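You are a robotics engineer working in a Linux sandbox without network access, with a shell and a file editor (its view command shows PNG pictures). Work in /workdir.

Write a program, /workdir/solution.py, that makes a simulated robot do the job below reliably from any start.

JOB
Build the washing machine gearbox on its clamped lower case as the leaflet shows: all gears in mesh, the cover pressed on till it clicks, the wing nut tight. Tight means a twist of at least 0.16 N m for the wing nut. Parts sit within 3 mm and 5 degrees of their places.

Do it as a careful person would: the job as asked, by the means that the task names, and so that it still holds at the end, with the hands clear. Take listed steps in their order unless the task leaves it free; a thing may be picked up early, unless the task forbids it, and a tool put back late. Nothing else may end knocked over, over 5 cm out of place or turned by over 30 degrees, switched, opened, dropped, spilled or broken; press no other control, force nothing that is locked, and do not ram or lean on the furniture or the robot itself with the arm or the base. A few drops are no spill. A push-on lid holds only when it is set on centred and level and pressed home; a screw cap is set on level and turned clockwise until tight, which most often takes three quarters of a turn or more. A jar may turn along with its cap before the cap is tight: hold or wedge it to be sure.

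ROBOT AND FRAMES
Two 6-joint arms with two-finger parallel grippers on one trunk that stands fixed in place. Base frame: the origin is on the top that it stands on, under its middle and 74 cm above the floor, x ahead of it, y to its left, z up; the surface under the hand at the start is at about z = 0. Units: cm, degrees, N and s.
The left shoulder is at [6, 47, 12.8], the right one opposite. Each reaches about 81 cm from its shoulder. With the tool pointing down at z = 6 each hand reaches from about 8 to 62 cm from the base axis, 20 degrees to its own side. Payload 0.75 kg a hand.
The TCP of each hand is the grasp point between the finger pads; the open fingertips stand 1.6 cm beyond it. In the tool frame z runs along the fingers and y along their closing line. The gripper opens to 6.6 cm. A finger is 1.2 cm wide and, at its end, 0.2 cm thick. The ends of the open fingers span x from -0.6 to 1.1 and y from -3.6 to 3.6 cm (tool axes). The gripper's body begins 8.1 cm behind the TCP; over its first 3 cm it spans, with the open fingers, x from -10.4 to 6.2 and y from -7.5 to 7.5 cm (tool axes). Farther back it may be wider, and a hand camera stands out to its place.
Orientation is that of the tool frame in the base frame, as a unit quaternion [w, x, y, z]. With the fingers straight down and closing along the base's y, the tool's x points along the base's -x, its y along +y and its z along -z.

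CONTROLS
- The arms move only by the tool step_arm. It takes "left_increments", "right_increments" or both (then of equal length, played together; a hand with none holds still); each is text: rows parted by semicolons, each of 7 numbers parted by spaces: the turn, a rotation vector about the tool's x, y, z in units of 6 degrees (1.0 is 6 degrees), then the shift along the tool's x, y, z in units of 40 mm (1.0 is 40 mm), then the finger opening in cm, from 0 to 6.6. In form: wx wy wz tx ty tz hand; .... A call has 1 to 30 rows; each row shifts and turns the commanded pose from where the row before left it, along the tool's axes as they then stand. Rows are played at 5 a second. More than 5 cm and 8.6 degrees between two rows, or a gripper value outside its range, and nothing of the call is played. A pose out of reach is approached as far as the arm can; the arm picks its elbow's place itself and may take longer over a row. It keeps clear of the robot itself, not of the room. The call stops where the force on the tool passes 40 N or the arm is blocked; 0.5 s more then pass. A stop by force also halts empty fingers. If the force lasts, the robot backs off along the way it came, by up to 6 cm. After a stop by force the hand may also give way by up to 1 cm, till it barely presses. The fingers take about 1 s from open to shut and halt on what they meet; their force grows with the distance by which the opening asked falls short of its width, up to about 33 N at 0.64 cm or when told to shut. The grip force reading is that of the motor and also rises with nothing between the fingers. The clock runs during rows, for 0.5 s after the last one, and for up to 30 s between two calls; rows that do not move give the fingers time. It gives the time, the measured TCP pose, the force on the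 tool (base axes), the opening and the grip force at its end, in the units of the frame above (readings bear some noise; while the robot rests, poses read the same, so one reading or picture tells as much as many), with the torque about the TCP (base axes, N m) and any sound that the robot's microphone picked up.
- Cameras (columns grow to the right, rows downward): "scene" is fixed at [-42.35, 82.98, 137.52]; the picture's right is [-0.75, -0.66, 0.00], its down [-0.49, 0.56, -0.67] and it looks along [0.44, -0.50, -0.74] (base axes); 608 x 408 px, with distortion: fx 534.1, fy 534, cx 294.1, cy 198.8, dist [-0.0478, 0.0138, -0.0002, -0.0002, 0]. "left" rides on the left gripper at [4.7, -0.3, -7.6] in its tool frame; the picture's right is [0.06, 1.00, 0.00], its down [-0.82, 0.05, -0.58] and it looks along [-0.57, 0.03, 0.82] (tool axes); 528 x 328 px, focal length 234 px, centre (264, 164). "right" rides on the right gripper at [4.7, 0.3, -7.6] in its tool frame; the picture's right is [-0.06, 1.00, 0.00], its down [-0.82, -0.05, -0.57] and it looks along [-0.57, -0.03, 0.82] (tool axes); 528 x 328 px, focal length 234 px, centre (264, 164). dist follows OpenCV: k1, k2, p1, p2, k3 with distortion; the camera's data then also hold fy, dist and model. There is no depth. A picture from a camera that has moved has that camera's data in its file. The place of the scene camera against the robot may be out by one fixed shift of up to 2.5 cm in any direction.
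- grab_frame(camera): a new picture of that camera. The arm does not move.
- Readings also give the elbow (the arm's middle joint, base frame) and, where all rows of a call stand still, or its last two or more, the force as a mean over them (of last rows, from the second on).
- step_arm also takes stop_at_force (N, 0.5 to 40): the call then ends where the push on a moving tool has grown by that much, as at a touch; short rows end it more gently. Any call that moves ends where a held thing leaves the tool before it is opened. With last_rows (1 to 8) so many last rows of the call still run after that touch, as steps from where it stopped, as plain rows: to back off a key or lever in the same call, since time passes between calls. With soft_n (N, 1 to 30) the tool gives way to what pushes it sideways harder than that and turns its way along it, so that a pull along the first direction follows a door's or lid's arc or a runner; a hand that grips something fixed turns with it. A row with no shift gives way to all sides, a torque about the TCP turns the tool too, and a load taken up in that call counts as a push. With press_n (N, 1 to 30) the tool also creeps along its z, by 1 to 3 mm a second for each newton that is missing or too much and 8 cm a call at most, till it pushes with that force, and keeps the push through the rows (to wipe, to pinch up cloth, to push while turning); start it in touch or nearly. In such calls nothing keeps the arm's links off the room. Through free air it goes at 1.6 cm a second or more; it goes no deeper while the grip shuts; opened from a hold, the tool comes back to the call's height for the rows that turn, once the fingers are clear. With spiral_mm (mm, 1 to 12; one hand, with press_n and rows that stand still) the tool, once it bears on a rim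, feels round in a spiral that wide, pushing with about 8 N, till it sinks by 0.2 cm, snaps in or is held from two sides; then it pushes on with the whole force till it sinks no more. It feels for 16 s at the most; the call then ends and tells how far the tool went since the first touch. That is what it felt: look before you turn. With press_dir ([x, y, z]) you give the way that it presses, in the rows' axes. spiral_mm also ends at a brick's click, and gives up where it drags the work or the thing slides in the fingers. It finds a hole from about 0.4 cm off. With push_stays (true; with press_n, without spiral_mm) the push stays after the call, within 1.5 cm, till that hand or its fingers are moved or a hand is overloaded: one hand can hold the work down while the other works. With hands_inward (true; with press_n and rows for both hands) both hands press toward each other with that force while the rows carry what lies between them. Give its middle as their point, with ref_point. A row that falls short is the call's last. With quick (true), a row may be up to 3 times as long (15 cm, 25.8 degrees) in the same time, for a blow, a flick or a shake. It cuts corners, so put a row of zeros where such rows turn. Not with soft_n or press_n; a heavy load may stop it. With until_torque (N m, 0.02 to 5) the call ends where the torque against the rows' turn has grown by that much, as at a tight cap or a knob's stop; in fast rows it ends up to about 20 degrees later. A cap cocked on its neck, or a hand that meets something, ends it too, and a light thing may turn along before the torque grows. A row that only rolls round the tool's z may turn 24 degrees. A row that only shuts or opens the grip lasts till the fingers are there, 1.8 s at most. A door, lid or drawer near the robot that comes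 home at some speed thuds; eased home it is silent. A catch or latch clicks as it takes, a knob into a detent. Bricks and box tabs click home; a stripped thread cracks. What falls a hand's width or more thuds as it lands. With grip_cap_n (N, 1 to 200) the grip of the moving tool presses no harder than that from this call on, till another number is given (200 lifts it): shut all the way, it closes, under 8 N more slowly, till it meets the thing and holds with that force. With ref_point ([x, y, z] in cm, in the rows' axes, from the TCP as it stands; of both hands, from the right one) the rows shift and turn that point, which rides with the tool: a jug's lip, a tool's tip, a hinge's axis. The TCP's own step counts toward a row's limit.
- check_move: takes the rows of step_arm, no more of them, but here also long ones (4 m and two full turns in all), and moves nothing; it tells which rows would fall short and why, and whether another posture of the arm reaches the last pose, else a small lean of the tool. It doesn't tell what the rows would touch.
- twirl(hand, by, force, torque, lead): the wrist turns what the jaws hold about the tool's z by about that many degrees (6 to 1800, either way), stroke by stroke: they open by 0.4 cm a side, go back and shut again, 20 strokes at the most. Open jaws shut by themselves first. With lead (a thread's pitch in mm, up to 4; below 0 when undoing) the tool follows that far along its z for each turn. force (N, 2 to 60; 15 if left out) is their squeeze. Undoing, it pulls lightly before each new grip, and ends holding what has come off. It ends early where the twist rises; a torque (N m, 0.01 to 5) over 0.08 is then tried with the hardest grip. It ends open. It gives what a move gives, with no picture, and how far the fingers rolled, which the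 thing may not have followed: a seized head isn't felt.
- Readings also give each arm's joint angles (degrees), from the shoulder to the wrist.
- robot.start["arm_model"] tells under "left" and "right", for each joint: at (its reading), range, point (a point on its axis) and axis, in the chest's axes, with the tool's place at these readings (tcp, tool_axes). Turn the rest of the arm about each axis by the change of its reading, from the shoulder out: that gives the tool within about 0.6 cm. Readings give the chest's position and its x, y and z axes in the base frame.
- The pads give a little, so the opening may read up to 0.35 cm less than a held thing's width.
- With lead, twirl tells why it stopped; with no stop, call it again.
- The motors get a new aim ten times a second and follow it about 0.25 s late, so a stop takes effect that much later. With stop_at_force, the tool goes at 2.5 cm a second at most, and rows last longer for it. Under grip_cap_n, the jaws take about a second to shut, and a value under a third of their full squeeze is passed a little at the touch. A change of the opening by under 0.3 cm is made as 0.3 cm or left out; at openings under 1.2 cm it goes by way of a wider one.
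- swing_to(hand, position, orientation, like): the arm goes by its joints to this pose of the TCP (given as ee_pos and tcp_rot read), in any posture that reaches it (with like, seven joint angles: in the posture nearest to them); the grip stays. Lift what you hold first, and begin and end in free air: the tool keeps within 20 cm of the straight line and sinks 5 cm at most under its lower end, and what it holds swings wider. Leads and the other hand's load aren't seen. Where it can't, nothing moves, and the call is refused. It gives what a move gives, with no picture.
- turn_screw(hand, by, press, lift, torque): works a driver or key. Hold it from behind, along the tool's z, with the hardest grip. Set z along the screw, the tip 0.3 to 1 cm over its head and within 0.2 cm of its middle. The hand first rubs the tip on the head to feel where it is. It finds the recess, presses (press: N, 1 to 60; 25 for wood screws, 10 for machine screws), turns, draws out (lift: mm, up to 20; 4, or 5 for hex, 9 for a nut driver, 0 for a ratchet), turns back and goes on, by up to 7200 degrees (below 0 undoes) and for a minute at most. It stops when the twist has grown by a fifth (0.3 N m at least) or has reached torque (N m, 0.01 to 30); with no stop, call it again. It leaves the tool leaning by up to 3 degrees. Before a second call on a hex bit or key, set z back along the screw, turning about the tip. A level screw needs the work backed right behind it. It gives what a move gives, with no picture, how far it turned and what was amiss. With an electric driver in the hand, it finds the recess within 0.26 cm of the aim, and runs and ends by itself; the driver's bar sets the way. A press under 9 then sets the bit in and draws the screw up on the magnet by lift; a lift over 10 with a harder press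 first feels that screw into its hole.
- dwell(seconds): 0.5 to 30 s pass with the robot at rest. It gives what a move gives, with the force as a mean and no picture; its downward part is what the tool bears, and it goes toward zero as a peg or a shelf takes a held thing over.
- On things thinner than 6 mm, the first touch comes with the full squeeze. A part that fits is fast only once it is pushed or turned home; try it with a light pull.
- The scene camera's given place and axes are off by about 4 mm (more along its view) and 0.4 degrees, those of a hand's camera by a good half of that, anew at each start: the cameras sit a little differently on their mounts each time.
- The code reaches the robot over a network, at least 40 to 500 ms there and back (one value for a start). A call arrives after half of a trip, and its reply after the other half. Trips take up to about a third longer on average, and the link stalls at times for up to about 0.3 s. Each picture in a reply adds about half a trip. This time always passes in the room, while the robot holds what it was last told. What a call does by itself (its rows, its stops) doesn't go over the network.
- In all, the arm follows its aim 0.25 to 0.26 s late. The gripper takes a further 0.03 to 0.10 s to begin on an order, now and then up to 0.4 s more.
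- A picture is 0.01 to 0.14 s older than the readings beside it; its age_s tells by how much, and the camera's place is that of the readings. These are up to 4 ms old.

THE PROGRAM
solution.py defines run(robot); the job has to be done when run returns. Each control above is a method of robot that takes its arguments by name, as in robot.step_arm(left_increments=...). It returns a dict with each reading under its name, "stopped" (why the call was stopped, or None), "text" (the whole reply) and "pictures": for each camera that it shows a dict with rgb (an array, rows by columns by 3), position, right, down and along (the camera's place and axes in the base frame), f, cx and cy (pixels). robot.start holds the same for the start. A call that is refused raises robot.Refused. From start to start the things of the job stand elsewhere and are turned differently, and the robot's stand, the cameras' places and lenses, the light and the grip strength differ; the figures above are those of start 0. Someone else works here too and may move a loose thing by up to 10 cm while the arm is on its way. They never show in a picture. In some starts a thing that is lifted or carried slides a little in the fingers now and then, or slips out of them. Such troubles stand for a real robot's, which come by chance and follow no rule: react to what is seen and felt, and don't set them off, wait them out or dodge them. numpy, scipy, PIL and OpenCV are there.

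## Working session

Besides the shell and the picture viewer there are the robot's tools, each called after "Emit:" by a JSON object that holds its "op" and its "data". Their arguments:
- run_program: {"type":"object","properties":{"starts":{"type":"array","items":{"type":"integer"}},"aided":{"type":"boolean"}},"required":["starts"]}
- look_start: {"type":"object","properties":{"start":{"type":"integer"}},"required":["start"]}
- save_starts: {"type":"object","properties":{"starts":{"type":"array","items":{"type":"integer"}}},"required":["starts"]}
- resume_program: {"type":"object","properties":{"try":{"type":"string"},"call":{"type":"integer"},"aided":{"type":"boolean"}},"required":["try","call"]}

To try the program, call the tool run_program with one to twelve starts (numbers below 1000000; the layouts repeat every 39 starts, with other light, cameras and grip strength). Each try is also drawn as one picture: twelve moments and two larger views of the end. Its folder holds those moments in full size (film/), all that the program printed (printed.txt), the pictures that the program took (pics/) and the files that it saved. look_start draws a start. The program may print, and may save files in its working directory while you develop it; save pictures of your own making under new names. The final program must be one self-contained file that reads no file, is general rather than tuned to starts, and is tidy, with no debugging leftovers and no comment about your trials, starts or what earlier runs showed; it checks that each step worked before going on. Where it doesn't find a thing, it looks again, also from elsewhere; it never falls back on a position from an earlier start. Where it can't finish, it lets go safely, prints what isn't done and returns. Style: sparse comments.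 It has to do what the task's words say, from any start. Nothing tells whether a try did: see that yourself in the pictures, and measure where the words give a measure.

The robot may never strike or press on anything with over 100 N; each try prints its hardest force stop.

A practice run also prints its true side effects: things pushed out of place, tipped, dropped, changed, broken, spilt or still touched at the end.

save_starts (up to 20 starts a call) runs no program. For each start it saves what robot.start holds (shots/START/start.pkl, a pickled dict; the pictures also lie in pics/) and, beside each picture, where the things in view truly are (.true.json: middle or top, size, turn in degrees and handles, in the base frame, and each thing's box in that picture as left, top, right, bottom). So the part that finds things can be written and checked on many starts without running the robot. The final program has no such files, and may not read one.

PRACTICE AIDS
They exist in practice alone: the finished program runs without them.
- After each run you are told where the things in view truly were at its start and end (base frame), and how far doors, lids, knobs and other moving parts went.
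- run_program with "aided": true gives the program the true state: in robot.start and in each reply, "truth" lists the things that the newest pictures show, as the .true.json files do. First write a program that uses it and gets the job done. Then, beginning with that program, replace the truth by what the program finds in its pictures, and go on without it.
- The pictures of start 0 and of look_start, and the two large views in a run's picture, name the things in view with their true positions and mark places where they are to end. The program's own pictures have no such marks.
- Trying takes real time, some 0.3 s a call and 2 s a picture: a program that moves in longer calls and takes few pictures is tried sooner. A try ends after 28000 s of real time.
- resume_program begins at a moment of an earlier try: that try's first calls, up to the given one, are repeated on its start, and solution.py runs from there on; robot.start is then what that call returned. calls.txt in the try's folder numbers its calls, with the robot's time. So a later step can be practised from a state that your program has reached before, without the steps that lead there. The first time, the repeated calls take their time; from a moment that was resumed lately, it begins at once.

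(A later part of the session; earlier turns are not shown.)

Emit:
{"op": "run_program", "data": {"starts": [864655,512613,256510,49507,609066,934698,710632,363014,82028,361912,128123,803951]}}

```text
start 864655: the program ran to its end; ended at 1150 s after 456 calls; force stops 0; side effects: none; picture: runs/038_start864655/film.png
truly, at the start (base frame, cm): planet carrier middle [23.3, -12.8, 1.6], turned 94.0 degrees; planet gear middle [29.9, -21.1, 1.2], turned 69.0 degrees; planet gear middle [45.3, 0.7, 1.2], turned -135.0 degrees; planet gear middle [47.1, -18.0, 1.2], turned -112.0 degrees; planet gear middle [13.2, -1.8, 1.2], turned -97.0 degrees; sun gear shaft middle [37.5, 1.5, 4.0], turned -97.0 degrees; ring gear middle [32.0, 18.5, 0.8], turned 110.0 degrees; belt pulley middle [18.2, -32.6, 1.1], turned -100.0 degrees; gearbox cover middle [41.8, -34.2, 1.4], turned 3.0 degrees; wing nut middle [39.3, -45.5, 1.1], turned -140.0 degrees; leaflet middle [63.1, -14.3, 13.3], turned -91.0 degrees; buzzer middle [42.7, 35.5, 1.8], turned -90.0 degrees; white relay middle [37.7, 36.7, 1.9], turned -90.0 degrees; control card middle [42.7, 41.0, 2.5], turned -90.0 degrees; ceramic fuse middle [32.7, 42.5, 2.1], turned -90.0 degrees; rectifier module middle [37.7, 43.0, 2.1], turned -90.0 degrees
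truly, at the end (base frame, cm): planet carrier middle [38.7, -16.0, 3.8], turned 88.0 degrees; planet gear middle [35.7, -15.8, 4.2], turned -139.0 degrees; planet gear middle [38.9, -13.0, 4.2], turned -80.0 degrees; sun gear shaft middle [38.7, -16.0, 7.0], turned -139.0 degrees; ring gear middle [38.7, -16.0, 3.8], turned 90.0 degrees; belt pulley middle [38.7, -16.0, 8.7], turned -136.0 degrees; gearbox cover middle [38.7, -16.0, 6.0], turned 90.0 degrees; wing nut middle [38.7, -16.0, 10.9], turned -155.0 degrees; control card middle [42.7, 41.0, 2.5], turned -90.0 degrees; rectifier module middle [37.7, 43.0, 2.1], turned -90.0 degrees; black film capacitor middle [42.7, 48.0, 2.5], turned -90.0 degrees; white relay middle [37.7, 36.7, 1.9], turned -90.0 degrees; buzzer middle [42.7, 35.5, 1.8], turned -90.0 degrees; blue can capacitor middle [37.7, 48.7, 2.4], turned -90.0 degrees; ceramic fuse middle [32.7, 42.5, 2.1], turned -90.0 degrees; pink parts block middle [37.7, 42.5, 1.2], turned -90.0 degrees
The gearbox is built.

start 512613: the program ran to its end; ended at 1196 s after 499 calls; force stops 0; side effects: none; picture: runs/038_start512613/film.png
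truly, at the start (base frame, cm): planet carrier middle [17.0, -11.0, 1.6], turned -2.0 degrees; planet gear middle [10.7, 2.7, 1.2], turned 130.0 degrees; planet gear middle [29.8, 7.7, 1.2], turned 95.0 degrees; planet gear middle [17.0, 11.7, 1.2], turned 153.0 degrees; planet gear middle [14.8, -25.4, 1.2], turned 166.0 degrees; sun gear shaft middle [27.2, 0.8, 4.0], turned 2.0 degrees; ring gear middle [38.4, 19.9, 0.8], turned 163.0 degrees; belt pulley middle [22.1, -55.5, 1.1], turned -15.0 degrees; gearbox cover middle [31.5, -32.6, 1.4], turned -63.0 degrees; wing nut middle [13.2, -33.0, 1.1], turned -44.0 degrees; leaflet middle [53.1, -16.2, 13.3], turned -92.0 degrees; buzzer middle [32.7, 35.5, 1.8], turned -90.0 degrees; white relay middle [27.7, 36.7, 1.9], turned -90.0 degrees; control card middle [32.7, 41.0, 2.5], turned -90.0 degrees
truly, at the end (base frame, cm): planet carrier middle [28.7, -16.0, 3.8], turned -2.0 degrees; planet gear middle [28.9, -13.0, 4.2], turned 160.0 degrees; ring gear middle [28.7, -16.0, 3.8], turned 90.0 degrees; belt pulley middle [28.7, -16.0, 8.7], turned 21.0 degrees; gearbox cover middle [28.7, -16.0, 6.0], turned -90.0 degrees; wing nut middle [28.7, -16.0, 10.9], turned -145.0 degrees; control card middle [32.7, 41.0, 2.5], turned -90.0 degrees; buzzer middle [32.7, 35.5, 1.8], turned -90.0 degrees; black film capacitor middle [32.7, 48.0, 2.5], turned -90.0 degrees; rectifier module middle [27.7, 43.0, 2.1], turned -90.0 degrees; white relay middle [27.7, 36.7, 1.9], turned -90.0 degrees; blue can capacitor middle [27.7, 48.7, 2.4], turned -90.0 degrees; pink parts block middle [27.7, 42.5, 1.2], turned -90.0 degrees; ceramic fuse middle [22.7, 42.5, 2.1], turned -90.0 degrees; leaflet middle [53.1, -16.2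, 13.3], turned -92.0 degrees; leaflet middle [53.8, 68.0, 13.3], turned -90.0 degrees
The gearbox is built.

start 256510: the program ran to its end; ended at 1259 s after 560 calls; force stops 0; side effects: none; picture: runs/038_start256510/film.png
truly, at the start (base frame, cm): planet carrier middle [40.9, 4.2, 1.6], turned 84.0 degrees; planet gear middle [32.8, 14.4, 1.2], turned -18.0 degrees; planet gear middle [19.3, -12.2, 1.2], turned -117.0 degrees; planet gear middle [30.5, 30.7, 1.2], turned -175.0 degrees; planet gear middle [18.4, -5.9, 1.2], turned -45.0 degrees; sun gear shaft middle [16.6, 1.5, 4.0], turned -136.0 degrees; ring gear middle [46.3, 29.3, 0.8], turned -178.0 degrees; belt pulley middle [15.9, -27.2, 1.1], turned 75.0 degrees; gearbox cover middle [33.4, -32.6, 1.4], turned -116.0 degrees; wing nut middle [30.8, 1.1, 1.1], turned 153.0 degrees; leaflet middle [59.4, -9.1, 13.3], turned -90.0 degrees; buzzer middle [37.7, 40.5, 1.8], turned -90.0 degrees; white relay middle [32.7, 41.7, 1.9], turned -90.0 degrees; control card middle [37.7, 46.0, 2.5], turned -90.0 degrees; rectifier module middle [32.7, 48.0, 2.1], turned -90.0 degrees; ceramic fuse middle [27.7, 47.5, 2.1], turned -90.0 degrees
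truly, at the end (base frame, cm): planet carrier middle [33.7, -11.0, 3.8], turned 88.0 degrees; planet gear middle [30.7, -10.8, 4.2], turned -20.0 degrees; planet gear middle [33.9, -8.0, 4.2], turned -50.0 degrees; sun gear shaft middle [33.7, -11.0, 7.0], turned -168.0 degrees; ring gear middle [33.7, -11.0, 3.8], turned 90.0 degrees; belt pulley middle [33.7, -10.9, 8.7], turned 31.0 degrees; gearbox cover middle [33.7, -11.0, 6.0], turned -90.0 degrees; wing nut middle [33.7, -11.0, 10.9], turned -152.0 degrees; buzzer middle [37.7, 40.5, 1.8], turned -90.0 degrees; control card middle [37.7, 46.0, 2.5], turned -90.0 degrees; white relay middle [32.7, 41.7, 1.9], turned -90.0 degrees; rectifier module middle [32.7, 48.0, 2.1], turned -90.0 degrees; black film capacitor middle [37.7, 53.0, 2.5], turned -90.0 degrees; pink parts block middle [32.7, 47.5, 1.2], turned -90.0 degrees; blue can capacitor middle [32.7, 53.7, 2.4], turned -90.0 degrees; ceramic fuse middle [27.7, 47.5, 2.1], turned -90.0 degrees
Trouble: the planet carrier is not where it was
Trouble: the planet carrier does not show in its seat
The gearbox is built.

start 49507: the program ran to its end; ended at 1223 s after 555 calls; force stops 0; side effects: none; picture: runs/038_start49507/film.png
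truly, at the start (base frame, cm): planet carrier middle [45.0, 9.7, 1.6], turned -86.0 degrees; planet gear middle [32.9, 17.3, 1.2], turned -37.0 degrees; planet gear middle [21.5, 1.9, 1.2], turned -53.0 degrees; planet gear middle [45.6, -19.0, 1.2], turned 164.0 degrees; planet gear middle [17.5, 17.6, 1.2], turned 72.0 degrees; sun gear shaft middle [26.7, 14.1, 4.0], turned 68.0 degrees; ring gear middle [50.8, 30.0, 0.8], turned 79.0 degrees; belt pulley middle [43.0, -34.1, 1.1], turned 87.0 degrees; gearbox cover middle [29.8, -25.4, 1.4], turned -103.0 degrees; wing nut middle [31.3, 5.4, 1.1], turned 26.0 degrees; white relay middle [37.7, 46.7, 1.9], turned -90.0 degrees; buzzer middle [42.7, 45.5, 1.8], turned -90.0 degrees; leaflet middle [62.5, -8.4, 13.3], turned -88.0 degrees; control card middle [42.7, 51.0, 2.5], turned -90.0 degrees; ceramic fuse middle [32.7, 52.5, 2.1], turned -90.0 degrees; rectifier module middle [37.7, 53.0, 2.1], turned -90.0 degrees
truly, at the end (base frame, cm): planet gear middle [35.7, -5.8, 4.2], turned 70.0 degrees; ring gear middle [38.7, -6.0, 3.8], turned 90.0 degrees; belt pulley middle [38.7, -6.0, 8.7], turned 98.0 degrees; gearbox cover middle [38.7, -6.0, 6.0], turned -90.0 degrees; wing nut middle [38.7, -6.0, 10.9], turned 28.0 degrees; white relay middle [37.7, 46.7, 1.9], turned -90.0 degrees; control card middle [42.7, 51.0, 2.5], turned -90.0 degrees; rectifier module middle [37.7, 53.0, 2.1], turned -90.0 degrees; pink parts block middle [37.7, 52.5, 1.2], turned -90.0 degrees; ceramic fuse middle [32.7, 52.5, 2.1], turned -90.0 degrees; black film capacitor middle [42.7, 58.0, 2.5], turned -90.0 degrees; blue can capacitor middle [37.7, 58.7, 2.4], turned -90.0 degrees; leaflet middle [62.5, -8.4,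 13.3], turned -88.0 degrees
Trouble: the planet carrier is not where it was
The gearbox is built.

start 609066: the program ran to its end; ended at 1227 s after 510 calls; force stops 0; side effects: none; picture: runs/038_start609066/film.png
truly, at the start (base frame, cm): planet carrier middle [17.2, -6.9, 1.6], turned 21.0 degrees; planet gear middle [27.7, -4.0, 1.2], turned -81.0 degrees; planet gear middle [23.7, 12.5, 1.2], turned 138.0 degrees; planet gear middle [37.0, -24.9, 1.2], turned -138.0 degrees; sun gear shaft middle [15.5, 15.1, 4.0], turned 112.0 degrees; ring gear middle [43.3, 12.5, 0.8], turned -21.0 degrees; belt pulley middle [12.1, -29.1, 1.1], turned -165.0 degrees; gearbox cover middle [32.0, -40.2, 1.4], turned 8.0 degrees; wing nut middle [16.9, -17.8, 1.1], turned 158.0 degrees; leaflet middle [53.8, -21.0, 13.3], turned -90.0 degrees; buzzer middle [32.7, 30.5, 1.8], turned -90.0 degrees; white relay middle [27.7, 31.7, 1.9], turned -90.0 degrees; control card middle [32.7, 36.0, 2.5], turned -90.0 degrees; rectifier module middle [27.7, 38.0, 2.1], turned -90.0 degrees; ceramic fuse middle [22.7, 37.5, 2.1], turned -90.0 degrees; pink parts block middle [27.7, 37.5, 1.2], turned -90.0 degrees
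truly, at the end (base frame, cm): planet carrier middle [28.7, -21.0, 3.8], turned -2.0 degrees; planet gear middle [28.9, -18.0, 4.2], turned -80.0 degrees; planet gear middle [25.7, -20.9, 4.2], turned 160.0 degrees; sun gear shaft middle [28.7, -21.0, 7.0], turned 102.0 degrees; ring gear middle [28.7, -21.0, 3.8], turned -90.0 degrees; belt pulley middle [28.7, -21.0, 8.7], turned 151.0 degrees; gearbox cover middle [28.7, -21.0, 6.0], turned 90.0 degrees; wing nut middle [28.7, -21.0, 10.9], turned 29.0 degrees; black film capacitor middle [32.7, 43.0, 2.5], turned -90.0 degrees; control card middle [32.7, 36.0, 2.5], turned -90.0 degrees; blue can capacitor middle [27.7, 43.7, 2.4], turned -90.0 degrees; buzzer middle [32.7, 30.5, 1.8], turned -90.0 degrees; rectifier module middle [27.7, 38.0, 2.1], turned -90.0 degrees; leaflet middle [53.8, -21.0, 13.3], turned -90.0 degrees; pink parts block middle [27.7, 37.5, 1.2], turned -90.0 degrees; white relay middle [27.7, 31.7, 1.9], turned -90.0 degrees
Trouble: the fingers did not close on the planet gear as they should
The gearbox is built.

start 934698: the program ran to its end; ended at 1122 s after 506 calls; force stops 0; side effects: none; picture: runs/038_start934698/film.png
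truly, at the start (base frame, cm): planet carrier middle [35.6, -4.1, 1.6], turned -90.0 degrees; planet gear middle [-3.6, -10.6, 1.2], turned 161.0 degrees; planet gear middle [18.5, -20.7, 1.2], turned -16.0 degrees; planet gear middle [26.5, 19.1, 1.2], turned 154.0 degrees; planet gear middle [11.9, -19.9, 1.2], turned 59.0 degrees; sun gear shaft middle [16.2, 13.8, 4.0], turned -69.0 degrees; ring gear middle [35.3, 7.7, 0.8], turned 6.0 degrees; belt pulley middle [23.7, -60.0, 1.1], turned 42.0 degrees; gearbox cover middle [31.7, -35.0, 1.4], turned 13.0 degrees; wing nut middle [37.0, -45.7, 1.1], turned 47.0 degrees; black film capacitor middle [32.7, 43.0, 2.5], turned -90.0 degrees; blue can capacitor middle [27.7, 43.7, 2.4], turned -90.0 degrees; control card middle [32.7, 36.0, 2.5], turned -90.0 degrees; rectifier module middle [27.7, 38.0, 2.1], turned -90.0 degrees; leaflet middle [53.8, 63.0, 13.3], turned -90.0 degrees; pink parts block middle [27.7, 37.5, 1.2], turned -90.0 degrees
truly, at the end (base frame, cm): planet carrier middle [28.7, -21.0, 3.8], turned -92.0 degrees; planet gear middle [25.7, -20.9, 4.2], turned -50.0 degrees; planet gear middle [28.8, -18.0, 4.2], turned 40.0 degrees; ring gear middle [28.7, -21.0, 3.8], turned -90.0 degrees; belt pulley middle [28.7, -21.0, 8.7], turned 94.0 degrees; gearbox cover middle [28.7, -21.0, 6.0], turned 90.0 degrees; wing nut middle [28.7, -21.0, 10.9], turned 30.0 degrees; black film capacitor middle [32.7, 43.0, 2.5], turned -90.0 degrees; control card middle [32.7, 36.0, 2.5], turned -90.0 degrees; blue can capacitor middle [27.7, 43.7, 2.4], turned -90.0 degrees; pink parts block middle [27.7, 37.5, 1.2], turned -90.0 degrees; leaflet middle [54.3, -21.4, 13.3], turned -91.0 degrees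; white relay middle [27.7, 31.7, 1.9], turned -90.0 degrees; leaflet middle [53.8, 63.0, 13.3], turned -90.0 degrees
Trouble: the ring gear is not where it was
The gearbox is built.

start 710632: the program ran to its end; ended at 1112 s after 492 calls; force stops 0; side effects: none; picture: runs/038_start710632/film.png
truly, at the start (base frame, cm): planet carrier middle [32.8, 2.7, 1.6], turned -83.0 degrees; planet gear middle [23.5, -23.1, 1.2], turned -13.0 degrees; planet gear middle [21.5, -2.8, 1.2], turned 157.0 degrees; planet gear middle [24.2, 10.3, 1.2], turned -150.0 degrees; planet gear middle [16.3, 9.7, 1.2], turned -20.0 degrees; sun gear shaft middle [32.4, 15.1, 4.0], turned -79.0 degrees; ring gear middle [47.6, 24.4, 0.8], turned -51.0 degrees; belt pulley middle [20.9, -12.6, 1.1], turned -5.0 degrees; gearbox cover middle [10.1, -28.6, 1.4], turned 109.0 degrees; wing nut middle [42.3, -7.4, 1.1], turned -128.0 degrees; leaflet middle [59.8, -10.4, 13.3], turned -89.0 degrees; buzzer middle [37.7, 40.5, 1.8], turned -90.0 degrees; white relay middle [32.7, 41.7, 1.9], turned -90.0 degrees; control card middle [37.7, 46.0, 2.5], turned -90.0 degrees; rectifier module middle [32.7, 48.0, 2.1], turned -90.0 degrees; pink parts block middle [32.7, 47.5, 1.2], turned -90.0 degrees
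truly, at the end (base frame, cm): planet carrier middle [33.7, -11.0, 3.8], turned -92.0 degrees; planet gear middle [30.7, -10.8, 4.2], turned -20.0 degrees; sun gear shaft middle [33.7, -11.0, 7.0], turned -109.0 degrees; ring gear middle [33.7, -11.0, 3.8], turned -90.0 degrees; belt pulley middle [33.7, -11.0, 8.7], turned -51.0 degrees; gearbox cover middle [33.7, -11.0, 6.0], turned 90.0 degrees; wing nut middle [33.7, -11.0, 10.9], turned -144.0 degrees; control card middle [37.7, 46.0, 2.5], turned -90.0 degrees; buzzer middle [37.7, 40.5, 1.8], turned -90.0 degrees; white relay middle [32.7, 41.7, 1.9], turned -90.0 degrees; rectifier module middle [32.7, 48.0, 2.1], turned -90.0 degrees; black film capacitor middle [37.7, 53.0, 2.5], turned -90.0 degrees; pink parts block middle [32.7, 47.5, 1.2], turned -90.0 degrees; blue can capacitor middle [32.7, 53.7, 2.4], turned -90.0 degrees; ceramic fuse middle [27.7, 47.5, 2.1], turned -90.0 degrees; leaflet middle [59.8, -10.4, 13.3], turned -89.0 degrees
The gearbox is built.

start 363014: the program ran to its end; ended at 1187 s after 536 calls; force stops 0; side effects: none; picture: runs/038_start363014/film.png
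truly, at the start (base frame, cm): planet carrier middle [35.6, 18.0, 1.6], turned 169.0 degrees; planet gear middle [22.0, 5.5, 1.2], turned -46.0 degrees; planet gear middle [14.9, 15.3, 1.2], turned 108.0 degrees; planet gear middle [14.8, -17.2, 1.2], turned 92.0 degrees; planet gear middle [47.9, 1.5, 1.2], turned 53.0 degrees; sun gear shaft middle [20.0, -3.1, 4.0], turned 140.0 degrees; ring gear middle [47.7, 32.1, 0.8], turned 162.0 degrees; belt pulley middle [40.8, -39.7, 1.1], turned -130.0 degrees; gearbox cover middle [35.6, -23.0, 1.4], turned 75.0 degrees; wing nut middle [13.6, -23.1, 1.1], turned -51.0 degrees; leaflet middle [64.7, -4.7, 13.3], turned -90.0 degrees; white relay middle [37.7, 46.7, 1.9], turned -90.0 degrees; buzzer middle [42.7, 45.5, 1.8], turned -90.0 degrees; ceramic fuse middle [32.7, 52.5, 2.1], turned -90.0 degrees; control card middle [42.7, 51.0, 2.5], turned -90.0 degrees; rectifier module middle [37.7, 53.0, 2.1], turned -90.0 degrees
truly, at the end (base frame, cm): ring gear middle [38.7, -6.0, 3.8], turned 90.0 degrees; belt pulley middle [38.7, -6.0, 8.7], turned -115.0 degrees; gearbox cover middle [38.7, -6.0, 6.0], turned 90.0 degrees; wing nut middle [38.7, -6.0, 10.9], turned -154.0 degrees; buzzer middle [42.7, 45.5, 1.8], turned -90.0 degrees; white relay middle [37.7, 46.7, 1.9], turned -90.0 degrees; control card middle [42.7, 51.0, 2.5], turned -90.0 degrees; rectifier module middle [37.7, 53.0, 2.1], turned -90.0 degrees; pink parts block middle [37.7, 52.5, 1.2], turned -90.0 degrees; ceramic fuse middle [32.7, 52.5, 2.1], turned -90.0 degrees; black film capacitor middle [42.7, 58.0, 2.5], turned -90.0 degrees; blue can capacitor middle [37.7, 58.7, 2.4], turned -90.0 degrees
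Trouble: the right arm stopped: stopped (right hand): the held thing left the tool; the commanded pose is now the measured one
The gearbox is built.

start 82028: the program ran to its end; ended at 1158 s after 552 calls; force stops 0; side effects: none; picture: runs/038_start82028/film.png
truly, at the start (base frame, cm): planet carrier middle [2.7, 20.6, 1.6], turned 170.0 degrees; planet gear middle [33.2, 19.1, 1.2], turned 94.0 degrees; planet gear middle [18.7, -11.2, 1.2], turned 22.0 degrees; planet gear middle [15.2, 1.7, 1.2], turned 74.0 degrees; planet gear middle [16.3, 9.8, 1.2], turned -100.0 degrees; sun gear shaft middle [35.6, 7.6, 4.0], turned -29.0 degrees; ring gear middle [21.4, 30.1, 0.8], turned 7.0 degrees; belt pulley middle [23.1, -48.1, 1.1], turned 120.0 degrees; gearbox cover middle [23.2, -26.5, 1.4], turned 104.0 degrees; wing nut middle [37.2, -0.8, 1.1], turned 87.0 degrees; leaflet middle [54.5, -7.8, 13.3], turned -92.0 degrees; buzzer middle [32.7, 45.5, 1.8], turned -90.0 degrees; white relay middle [27.7, 46.7, 1.9], turned -90.0 degrees; control card middle [32.7, 51.0, 2.5], turned -90.0 degrees; rectifier module middle [27.7, 53.0, 2.1], turned -90.0 degrees; pink parts block middle [27.7, 52.5, 1.2], turned -90.0 degrees
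truly, at the end (base frame, cm): planet carrier middle [28.7, -6.0, 3.8], turned -92.0 degrees; planet gear middle [28.9, -3.0, 4.2], turned 40.0 degrees; planet gear middle [25.7, -5.9, 4.2], turned -110.0 degrees; sun gear shaft middle [28.7, -6.0, 7.0], turned -48.0 degrees; ring gear middle [28.7, -6.0, 3.8], turned 90.0 degrees; belt pulley middle [28.7, -6.0, 8.7], turned 157.0 degrees; gearbox cover middle [28.7, -6.0, 6.0], turned 90.0 degrees; wing nut middle [28.7, -6.0, 10.9], turned -135.0 degrees; buzzer middle [32.7, 45.5, 1.8], turned -90.0 degrees; control card middle [32.7, 51.0, 2.5], turned -90.0 degrees; white relay middle [27.7, 46.7, 1.9], turned -90.0 degrees; rectifier module middle [27.7, 53.0, 2.1], turned -90.0 degrees; black film capacitor middle [32.7, 58.0, 2.5], turned -90.0 degrees; pink parts block middle [27.7, 52.5, 1.2], turned -90.0 degrees; blue can capacitor middle [27.7, 58.7, 2.4], turned -90.0 degrees; leaflet middle [54.5, -7.8, 13.3], turned -92.0 degrees
Trouble: the ring gear is not where it was
The gearbox is built.

start 361912: the program ran to its end; ended at 1107 s after 524 calls; force stops 0; side effects: none; picture: runs/038_start361912/film.png
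truly, at the start (base frame, cm): planet carrier middle [43.1, 12.9, 1.6], turned 85.0 degrees; planet gear middle [19.2, 16.6, 1.2], turned 116.0 degrees; planet gear middle [33.3, 34.4, 1.2], turned -75.0 degrees; planet gear middle [51.1, 0.3, 1.2], turned -9.0 degrees; planet gear middle [16.3, 3.4, 1.2], turned 34.0 degrees; sun gear shaft middle [30.6, 5.0, 4.0], turned 55.0 degrees; ring gear middle [53.1, 27.0, 0.8], turned 6.0 degrees; belt pulley middle [15.9, -28.4, 1.1], turned -87.0 degrees; gearbox cover middle [42.6, -25.5, 1.4], turned 81.0 degrees; wing nut middle [26.1, -23.3, 1.1], turned -39.0 degrees; leaflet middle [65.1, -17.1, 13.3], turned -90.0 degrees; white relay middle [37.7, 46.7, 1.9], turned -90.0 degrees; ceramic fuse middle [32.7, 52.5, 2.1], turned -90.0 degrees; rectifier module middle [37.7, 53.0, 2.1], turned -90.0 degrees; pink parts block middle [37.7, 52.5, 1.2], turned -90.0 degrees
truly, at the end (base frame, cm): ring gear middle [38.7, -6.0, 3.8], turned -90.0 degrees; belt pulley middle [38.7, -6.0, 8.7], turned -88.0 degrees; gearbox cover middle [38.7, -6.0, 6.0], turned 90.0 degrees; wing nut middle [38.7, -6.0, 10.9], turned 29.0 degrees; buzzer middle [42.7, 45.5, 1.8], turned -90.0 degrees; white relay middle [37.7, 46.7, 1.9], turned -90.0 degrees; control card middle [42.7, 51.0, 2.5], turned -90.0 degrees; rectifier module middle [37.7, 53.0, 2.1], turned -90.0 degrees; ceramic fuse middle [32.7, 52.5, 2.1], turned -90.0 degrees; pink parts block middle [37.7, 52.5, 1.2], turned -90.0 degrees; black film capacitor middle [42.7, 58.0, 2.5], turned -90.0 degrees; blue can capacitor middle [37.7, 58.7, 2.4], turned -90.0 degrees; leaflet middle [65.1, -17.1, 13.3], turned -90.0 degrees
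The gearbox is built.

start 128123: the program ran to its end; ended at 1042 s after 490 calls; force stops 0; side effects: none; picture: runs/038_start128123/film.png
truly, at the start (base frame, cm): planet carrier middle [38.7, 11.3, 1.6], turned 0.0 degrees; planet gear middle [37.2, -0.6, 1.2], turned -177.0 degrees; planet gear middle [23.6, 3.1, 1.2], turned -27.0 degrees; planet gear middle [17.8, -15.9, 1.2], turned 152.0 degrees; planet gear middle [14.5, 5.4, 1.2], turned -114.0 degrees; sun gear shaft middle [26.5, 20.1, 4.0], turned -128.0 degrees; ring gear middle [40.7, 29.1, 0.8], turned 88.0 degrees; belt pulley middle [24.7, -52.7, 1.1], turned 47.0 degrees; gearbox cover middle [6.9, -26.7, 1.4], turned -80.0 degrees; wing nut middle [43.1, -30.0, 1.1], turned 130.0 degrees; leaflet middle [58.8, -11.0, 13.3], turned -90.0 degrees; buzzer middle [37.7, 40.5, 1.8], turned -90.0 degrees; white relay middle [32.7, 41.7, 1.9], turned -90.0 degrees; control card middle [37.7, 46.0, 2.5], turned -90.0 degrees; rectifier module middle [32.7, 48.0, 2.1], turned -90.0 degrees; ceramic fuse middle [27.7, 47.5, 2.1], turned -90.0 degrees
truly, at the end (base frame, cm): planet carrier middle [33.7, -11.0, 3.8], turned -2.0 degrees; planet gear middle [30.7, -10.9, 4.2], turned -110.0 degrees; ring gear middle [33.7, -11.0, 3.8], turned 90.0 degrees; belt pulley middle [33.7, -11.0, 8.7], turned 98.0 degrees; gearbox cover middle [33.7, -11.0, 6.0], turned -90.0 degrees; wing nut middle [33.7, -11.0, 10.9], turned -149.0 degrees; buzzer middle [37.7, 40.5, 1.8], turned -90.0 degrees; control card middle [37.7, 46.0, 2.5], turned -90.0 degrees; white relay middle [32.7, 41.7, 1.9], turned -90.0 degrees; rectifier module middle [32.7, 48.0, 2.1], turned -90.0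 degrees; black film capacitor middle [37.7, 53.0, 2.5], turned -90.0 degrees; pink parts block middle [32.7, 47.5, 1.2], turned -90.0 degrees; blue can capacitor middle [32.7, 53.7, 2.4], turned -90.0 degrees; ceramic fuse middle [27.7, 47.5, 2.1], turned -90.0 degrees; leaflet middle [58.8, -11.0, 13.3], turned -90.0 degrees; leaflet middle [58.8, 73.0, 13.3], turned -90.0 degrees
Trouble: the planet gear is not where it was
The gearbox is built.

start 803951: the program ran to its end; ended at 1037 s after 486 calls; force stops 0; side effects: none; picture: runs/038_start803951/film.png
truly, at the start (base frame, cm): planet carrier middle [42.2, 1.4, 1.6], turned 82.0 degrees; planet gear middle [31.7, 9.6, 1.2], turned 72.0 degrees; planet gear middle [39.0, 11.1, 1.2], turned -69.0 degrees; planet gear middle [29.3, -25.1, 1.2], turned 99.0 degrees; planet gear middle [11.7, -11.5, 1.2], turned -146.0 degrees; sun gear shaft middle [28.4, -0.8, 4.0], turned 111.0 degrees; ring gear middle [41.9, 23.2, 0.8], turned -4.0 degrees; belt pulley middle [25.8, -38.8, 1.1], turned -24.0 degrees; gearbox cover middle [45.8, -35.7, 1.4], turned -90.0 degrees; wing nut middle [47.7, -24.8, 1.1], turned -127.0 degrees; leaflet middle [64.0, -22.8, 13.3], turned -91.0 degrees; white relay middle [37.7, 36.7, 1.9], turned -90.0 degrees; buzzer middle [42.7, 35.5, 1.8], turned -90.0 degrees; control card middle [42.7, 41.0, 2.5], turned -90.0 degrees; rectifier module middle [37.7, 43.0, 2.1], turned -90.0 degrees; pink parts block middle [37.7, 42.5, 1.2], turned -90.0 degrees
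truly, at the end (base frame, cm): ring gear middle [38.7, -16.0, 3.8], turned -90.0 degrees; belt pulley middle [38.7, -16.0, 8.7], turned -24.0 degrees; gearbox cover middle [38.7, -16.0, 6.0], turned -90.0 degrees; wing nut middle [38.7, -16.0, 10.9], turned -157.0 degrees; control card middle [42.7, 41.0, 2.5], turned -90.0 degrees; rectifier module middle [37.7, 43.0, 2.1], turned -90.0 degrees; white relay middle [37.7, 36.7, 1.9], turned -90.0 degrees; black film capacitor middle [42.7, 48.0, 2.5], turned -90.0 degrees; buzzer middle [42.7, 35.5, 1.8], turned -90.0 degrees; blue can capacitor middle [37.7, 48.7, 2.4], turned -90.0 degrees; ceramic fuse middle [32.7, 42.5, 2.1], turned -90.0 degrees; pink parts block middle [37.7, 42.5, 1.2], turned -90.0 degrees; leaflet middle [64.0, -22.8, 13.3], turned -91.0 degrees; leaflet middle [63.8, 68.0, 13.3], turned -90.0 degrees
Trouble: the planet gear is not where it was
The gearbox is built.
```

```bash
cd /workdir; md5sum solution.py runs/038_start803951/solution.py; python3 - <<'E'
import cv2,glob,numpy as np
ims=[]
for d in sorted(glob.glob('/workdir/runs/038_*')):
    im=cv2.imread(d+'/film.png'); a=im[:200,:310].copy(); b=im[400:600,960:1270]
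    cv2.putText(a,d.split('start')[-1],(180,16),0,.55,(0,0,255),2); ims.append(np.hstack([a,b]))
cv2.imwrite('/workdir/tmp/b.png',np.vstack([np.hstack(ims[i:i+3]) for i in range(0,12,3)]))
rows=[]
for s,i in ((363014,0),(256510,1),(609066,0)):
    d='/workdir/runs/038_start%d'%s; C=[l.split() for l in open(d+'/calls.txt')]
    c=[int(l[0]) for l in C if l[-1]=='dwell'][i]
    k=sum(l[-1]=='grab_frame' and int(l[0])<=c for l in C)
    p=[f for f in sorted(glob.glob(d+'/pics/*.png')) if '/000_' not in f]
    r=[]
    for f in p[k-2:k+3]:
        im=cv2.resize((255*(cv2.imread(f)[::-1,::-1]/255.)**.75).astype(np.uint8),(370,230),interpolation=cv2.INTER_AREA)
        cv2.putText(im,'%d %s'%(s,f.split('/')[-1][:3]),(2,13),0,.45,(255,255,255),1); r.append(im)
    rows.append(np.hstack(r))
cv2.imwrite('/workdir/tmp/a.png',np.vstack(rows))
E
```

```text
3e8e874ad2562d8923aeda1d6b87e87d  solution.py
3e8e874ad2562d8923aeda1d6b87e87d  runs/038_start803951/solution.pyTraceback (most recent call last):
  File "<stdin>", line 18, in <module>
    return _nx.concatenate(arrs, 0, dtype=dtype, casting=casting)
           ~~~~~~~~~~~~~~~^^^^^^^^^^^^^^^^^^^^^^^^^^^^^^^^^^^^^^^
ValueError: all the input array dimensions except for the concatenation axis must match exactly, but along dimension 1, the array at index 0 has size 1480 and the array at index 1 has size 1850
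```

View /workdir/tmp/b.png

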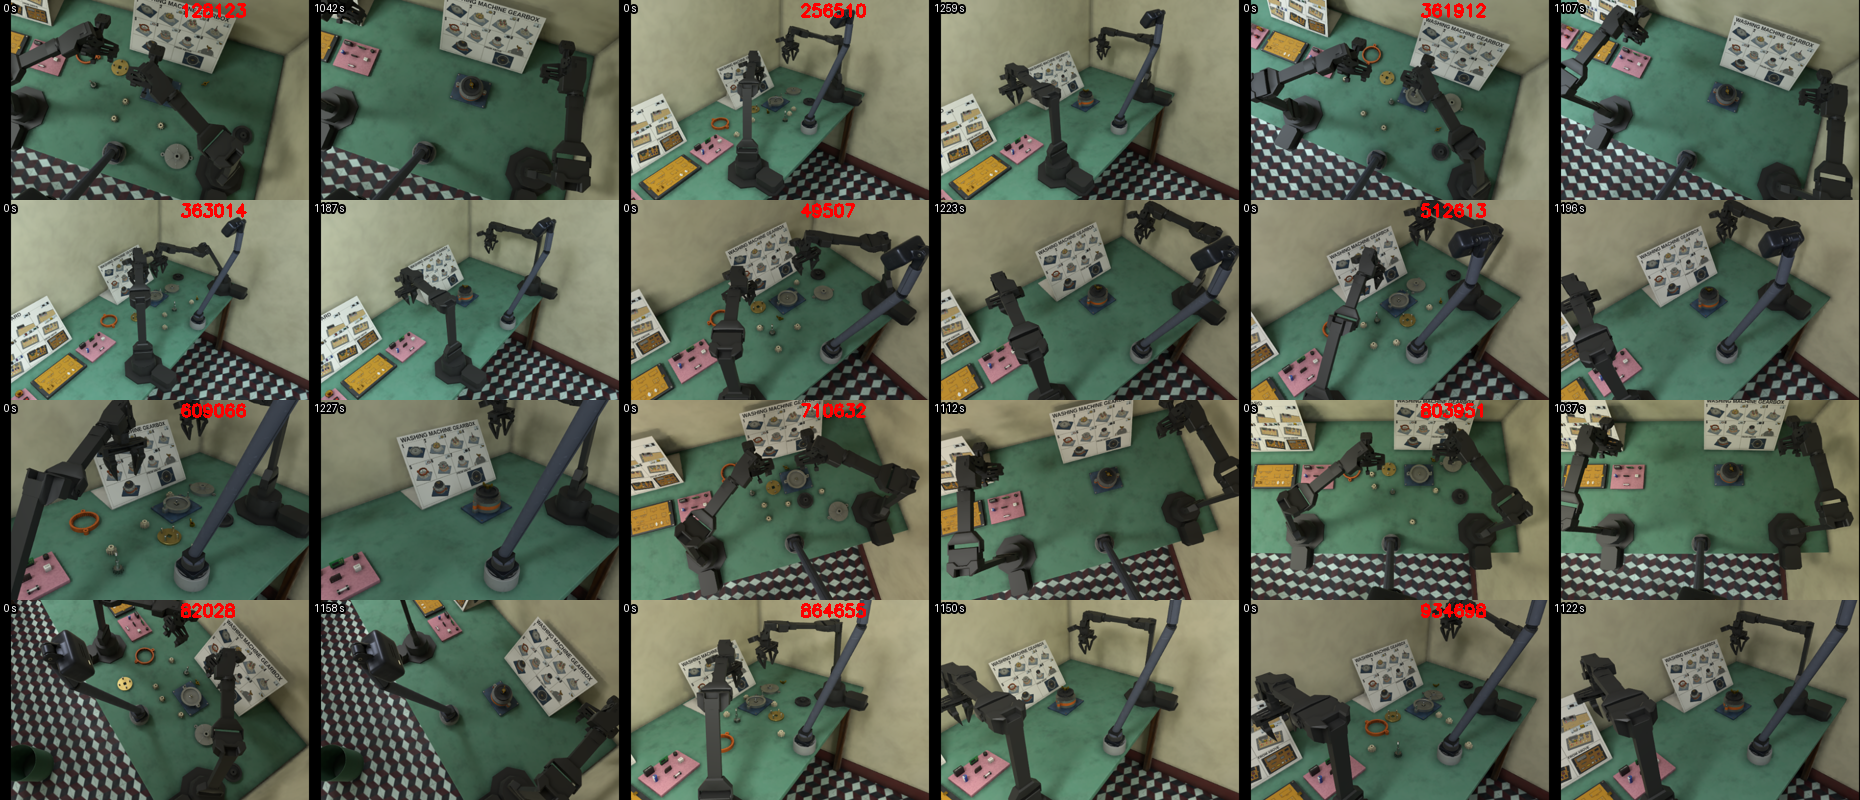

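View /workdir/tmp/a.png

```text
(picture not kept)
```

```bash
cd /workdir; tail -42 runs/038_start363014/calls.txt | tr '\n' ';'; python3 - <<'E'
import cv2,glob,numpy as np
rows=[]
for s,i,b in ((363014,0,3),(256510,1,2),(609066,0,2)):
    d='/workdir/runs/038_start%d'%s; C=[l.split() for l in open(d+'/calls.txt')]
    c=[int(l[0]) for l in C if l[-1]=='dwell'][i]
    k=sum(l[-1]=='grab_frame' and int(l[0])<=c for l in C)
    p=[f for f in sorted(glob.glob(d+'/pics/*.png')) if '/000_' not in f]
    r=[]
    for f in p[k-b:k-b+5]:
        im=cv2.resize((255*(cv2.imread(f)[::-1,::-1]/255.)**.75).astype(np.uint8),(370,230),interpolation=cv2.INTER_AREA)
        cv2.putText(im,'%d %s'%(s,f.split('/')[-1][:3]),(2,13),0,.45,(255,255,255),1); r.append(im)
    rows.append(np.hstack(r))
cv2.imwrite('/workdir/tmp/a.png',np.vstack(rows))
E
```

```text
495 1117.0 s step_arm;496 1118.5 s step_arm;497 1119.4 s swing_to;498 1120.2 s swing_to;499 1123.2 s step_arm;500 1125.8 s step_arm;501 1128.2 s step_arm;502 1128.3 s grab_frame;503 1136.1 s step_arm;504 1137.8 s step_arm;505 1139.0 s step_arm;506 1140.3 s step_arm;507 1141.6 s step_arm;508 1142.9 s step_arm;509 1144.3 s step_arm;510 1145.5 s step_arm;511 1146.8 s step_arm;512 1148.1 s step_arm;513 1149.4 s step_arm;514 1150.7 s step_arm;515 1152.0 s step_arm;516 1153.2 s step_arm;517 1154.5 s step_arm;518 1155.8 s step_arm;519 1157.1 s step_arm;520 1158.4 s step_arm;521 1159.7 s step_arm;522 1161.0 s step_arm;523 1162.3 s step_arm;524 1163.6 s step_arm;525 1164.9 s step_arm;526 1166.4 s step_arm;527 1167.7 s step_arm;528 1169.0 s step_arm;529 1170.3 s step_arm;530 1171.3 s step_arm;531 1173.0 s step_arm;532 1173.9 s swing_to;533 1176.4 s step_arm;534 1176.6 s grab_frame;535 1186.3 s step_arm;536 1187.2 s step_arm;
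```

View /workdir/tmp/a.png

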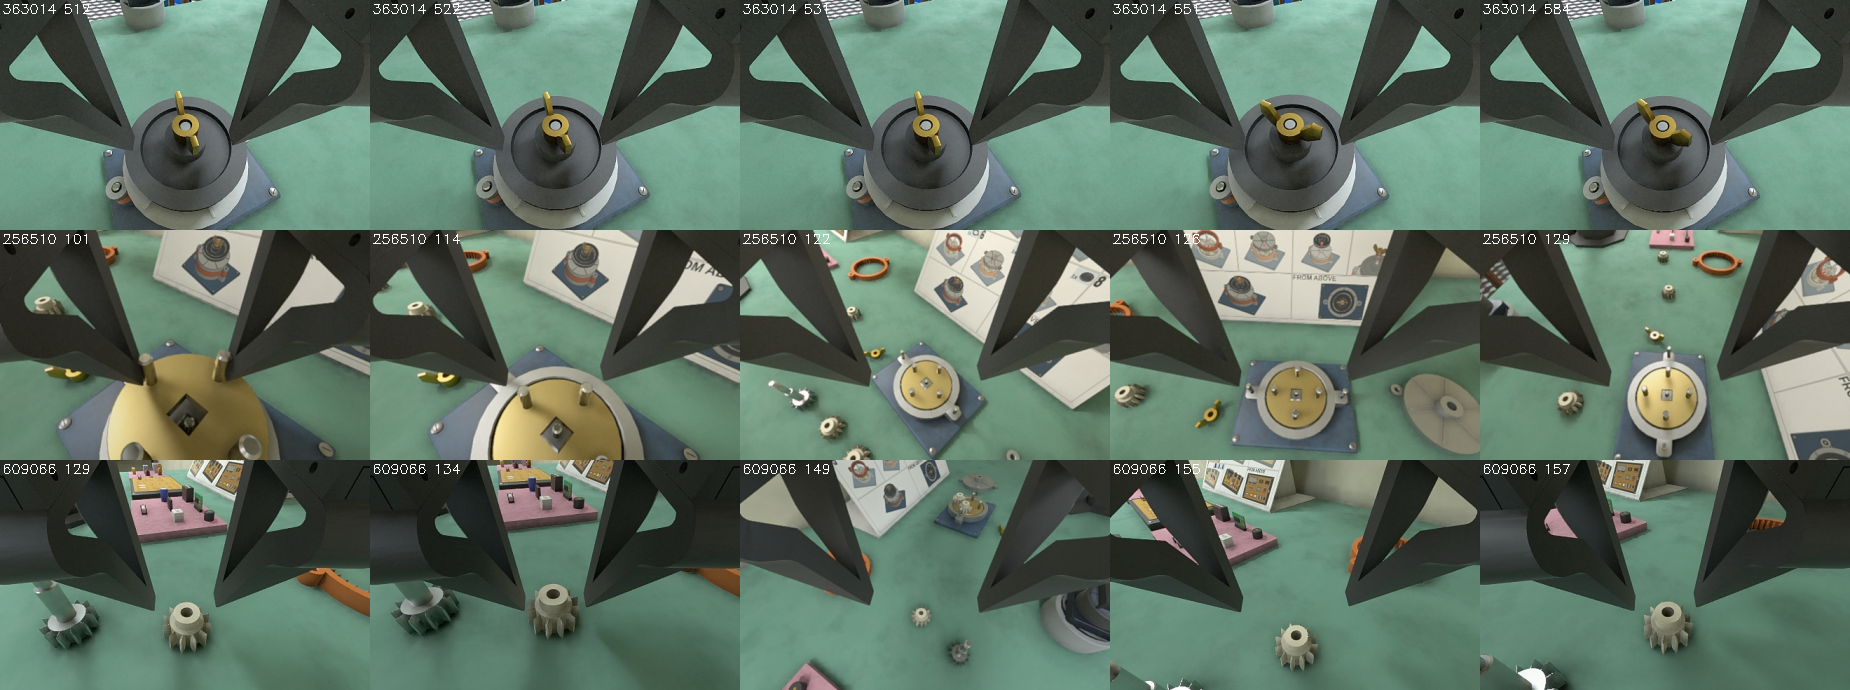

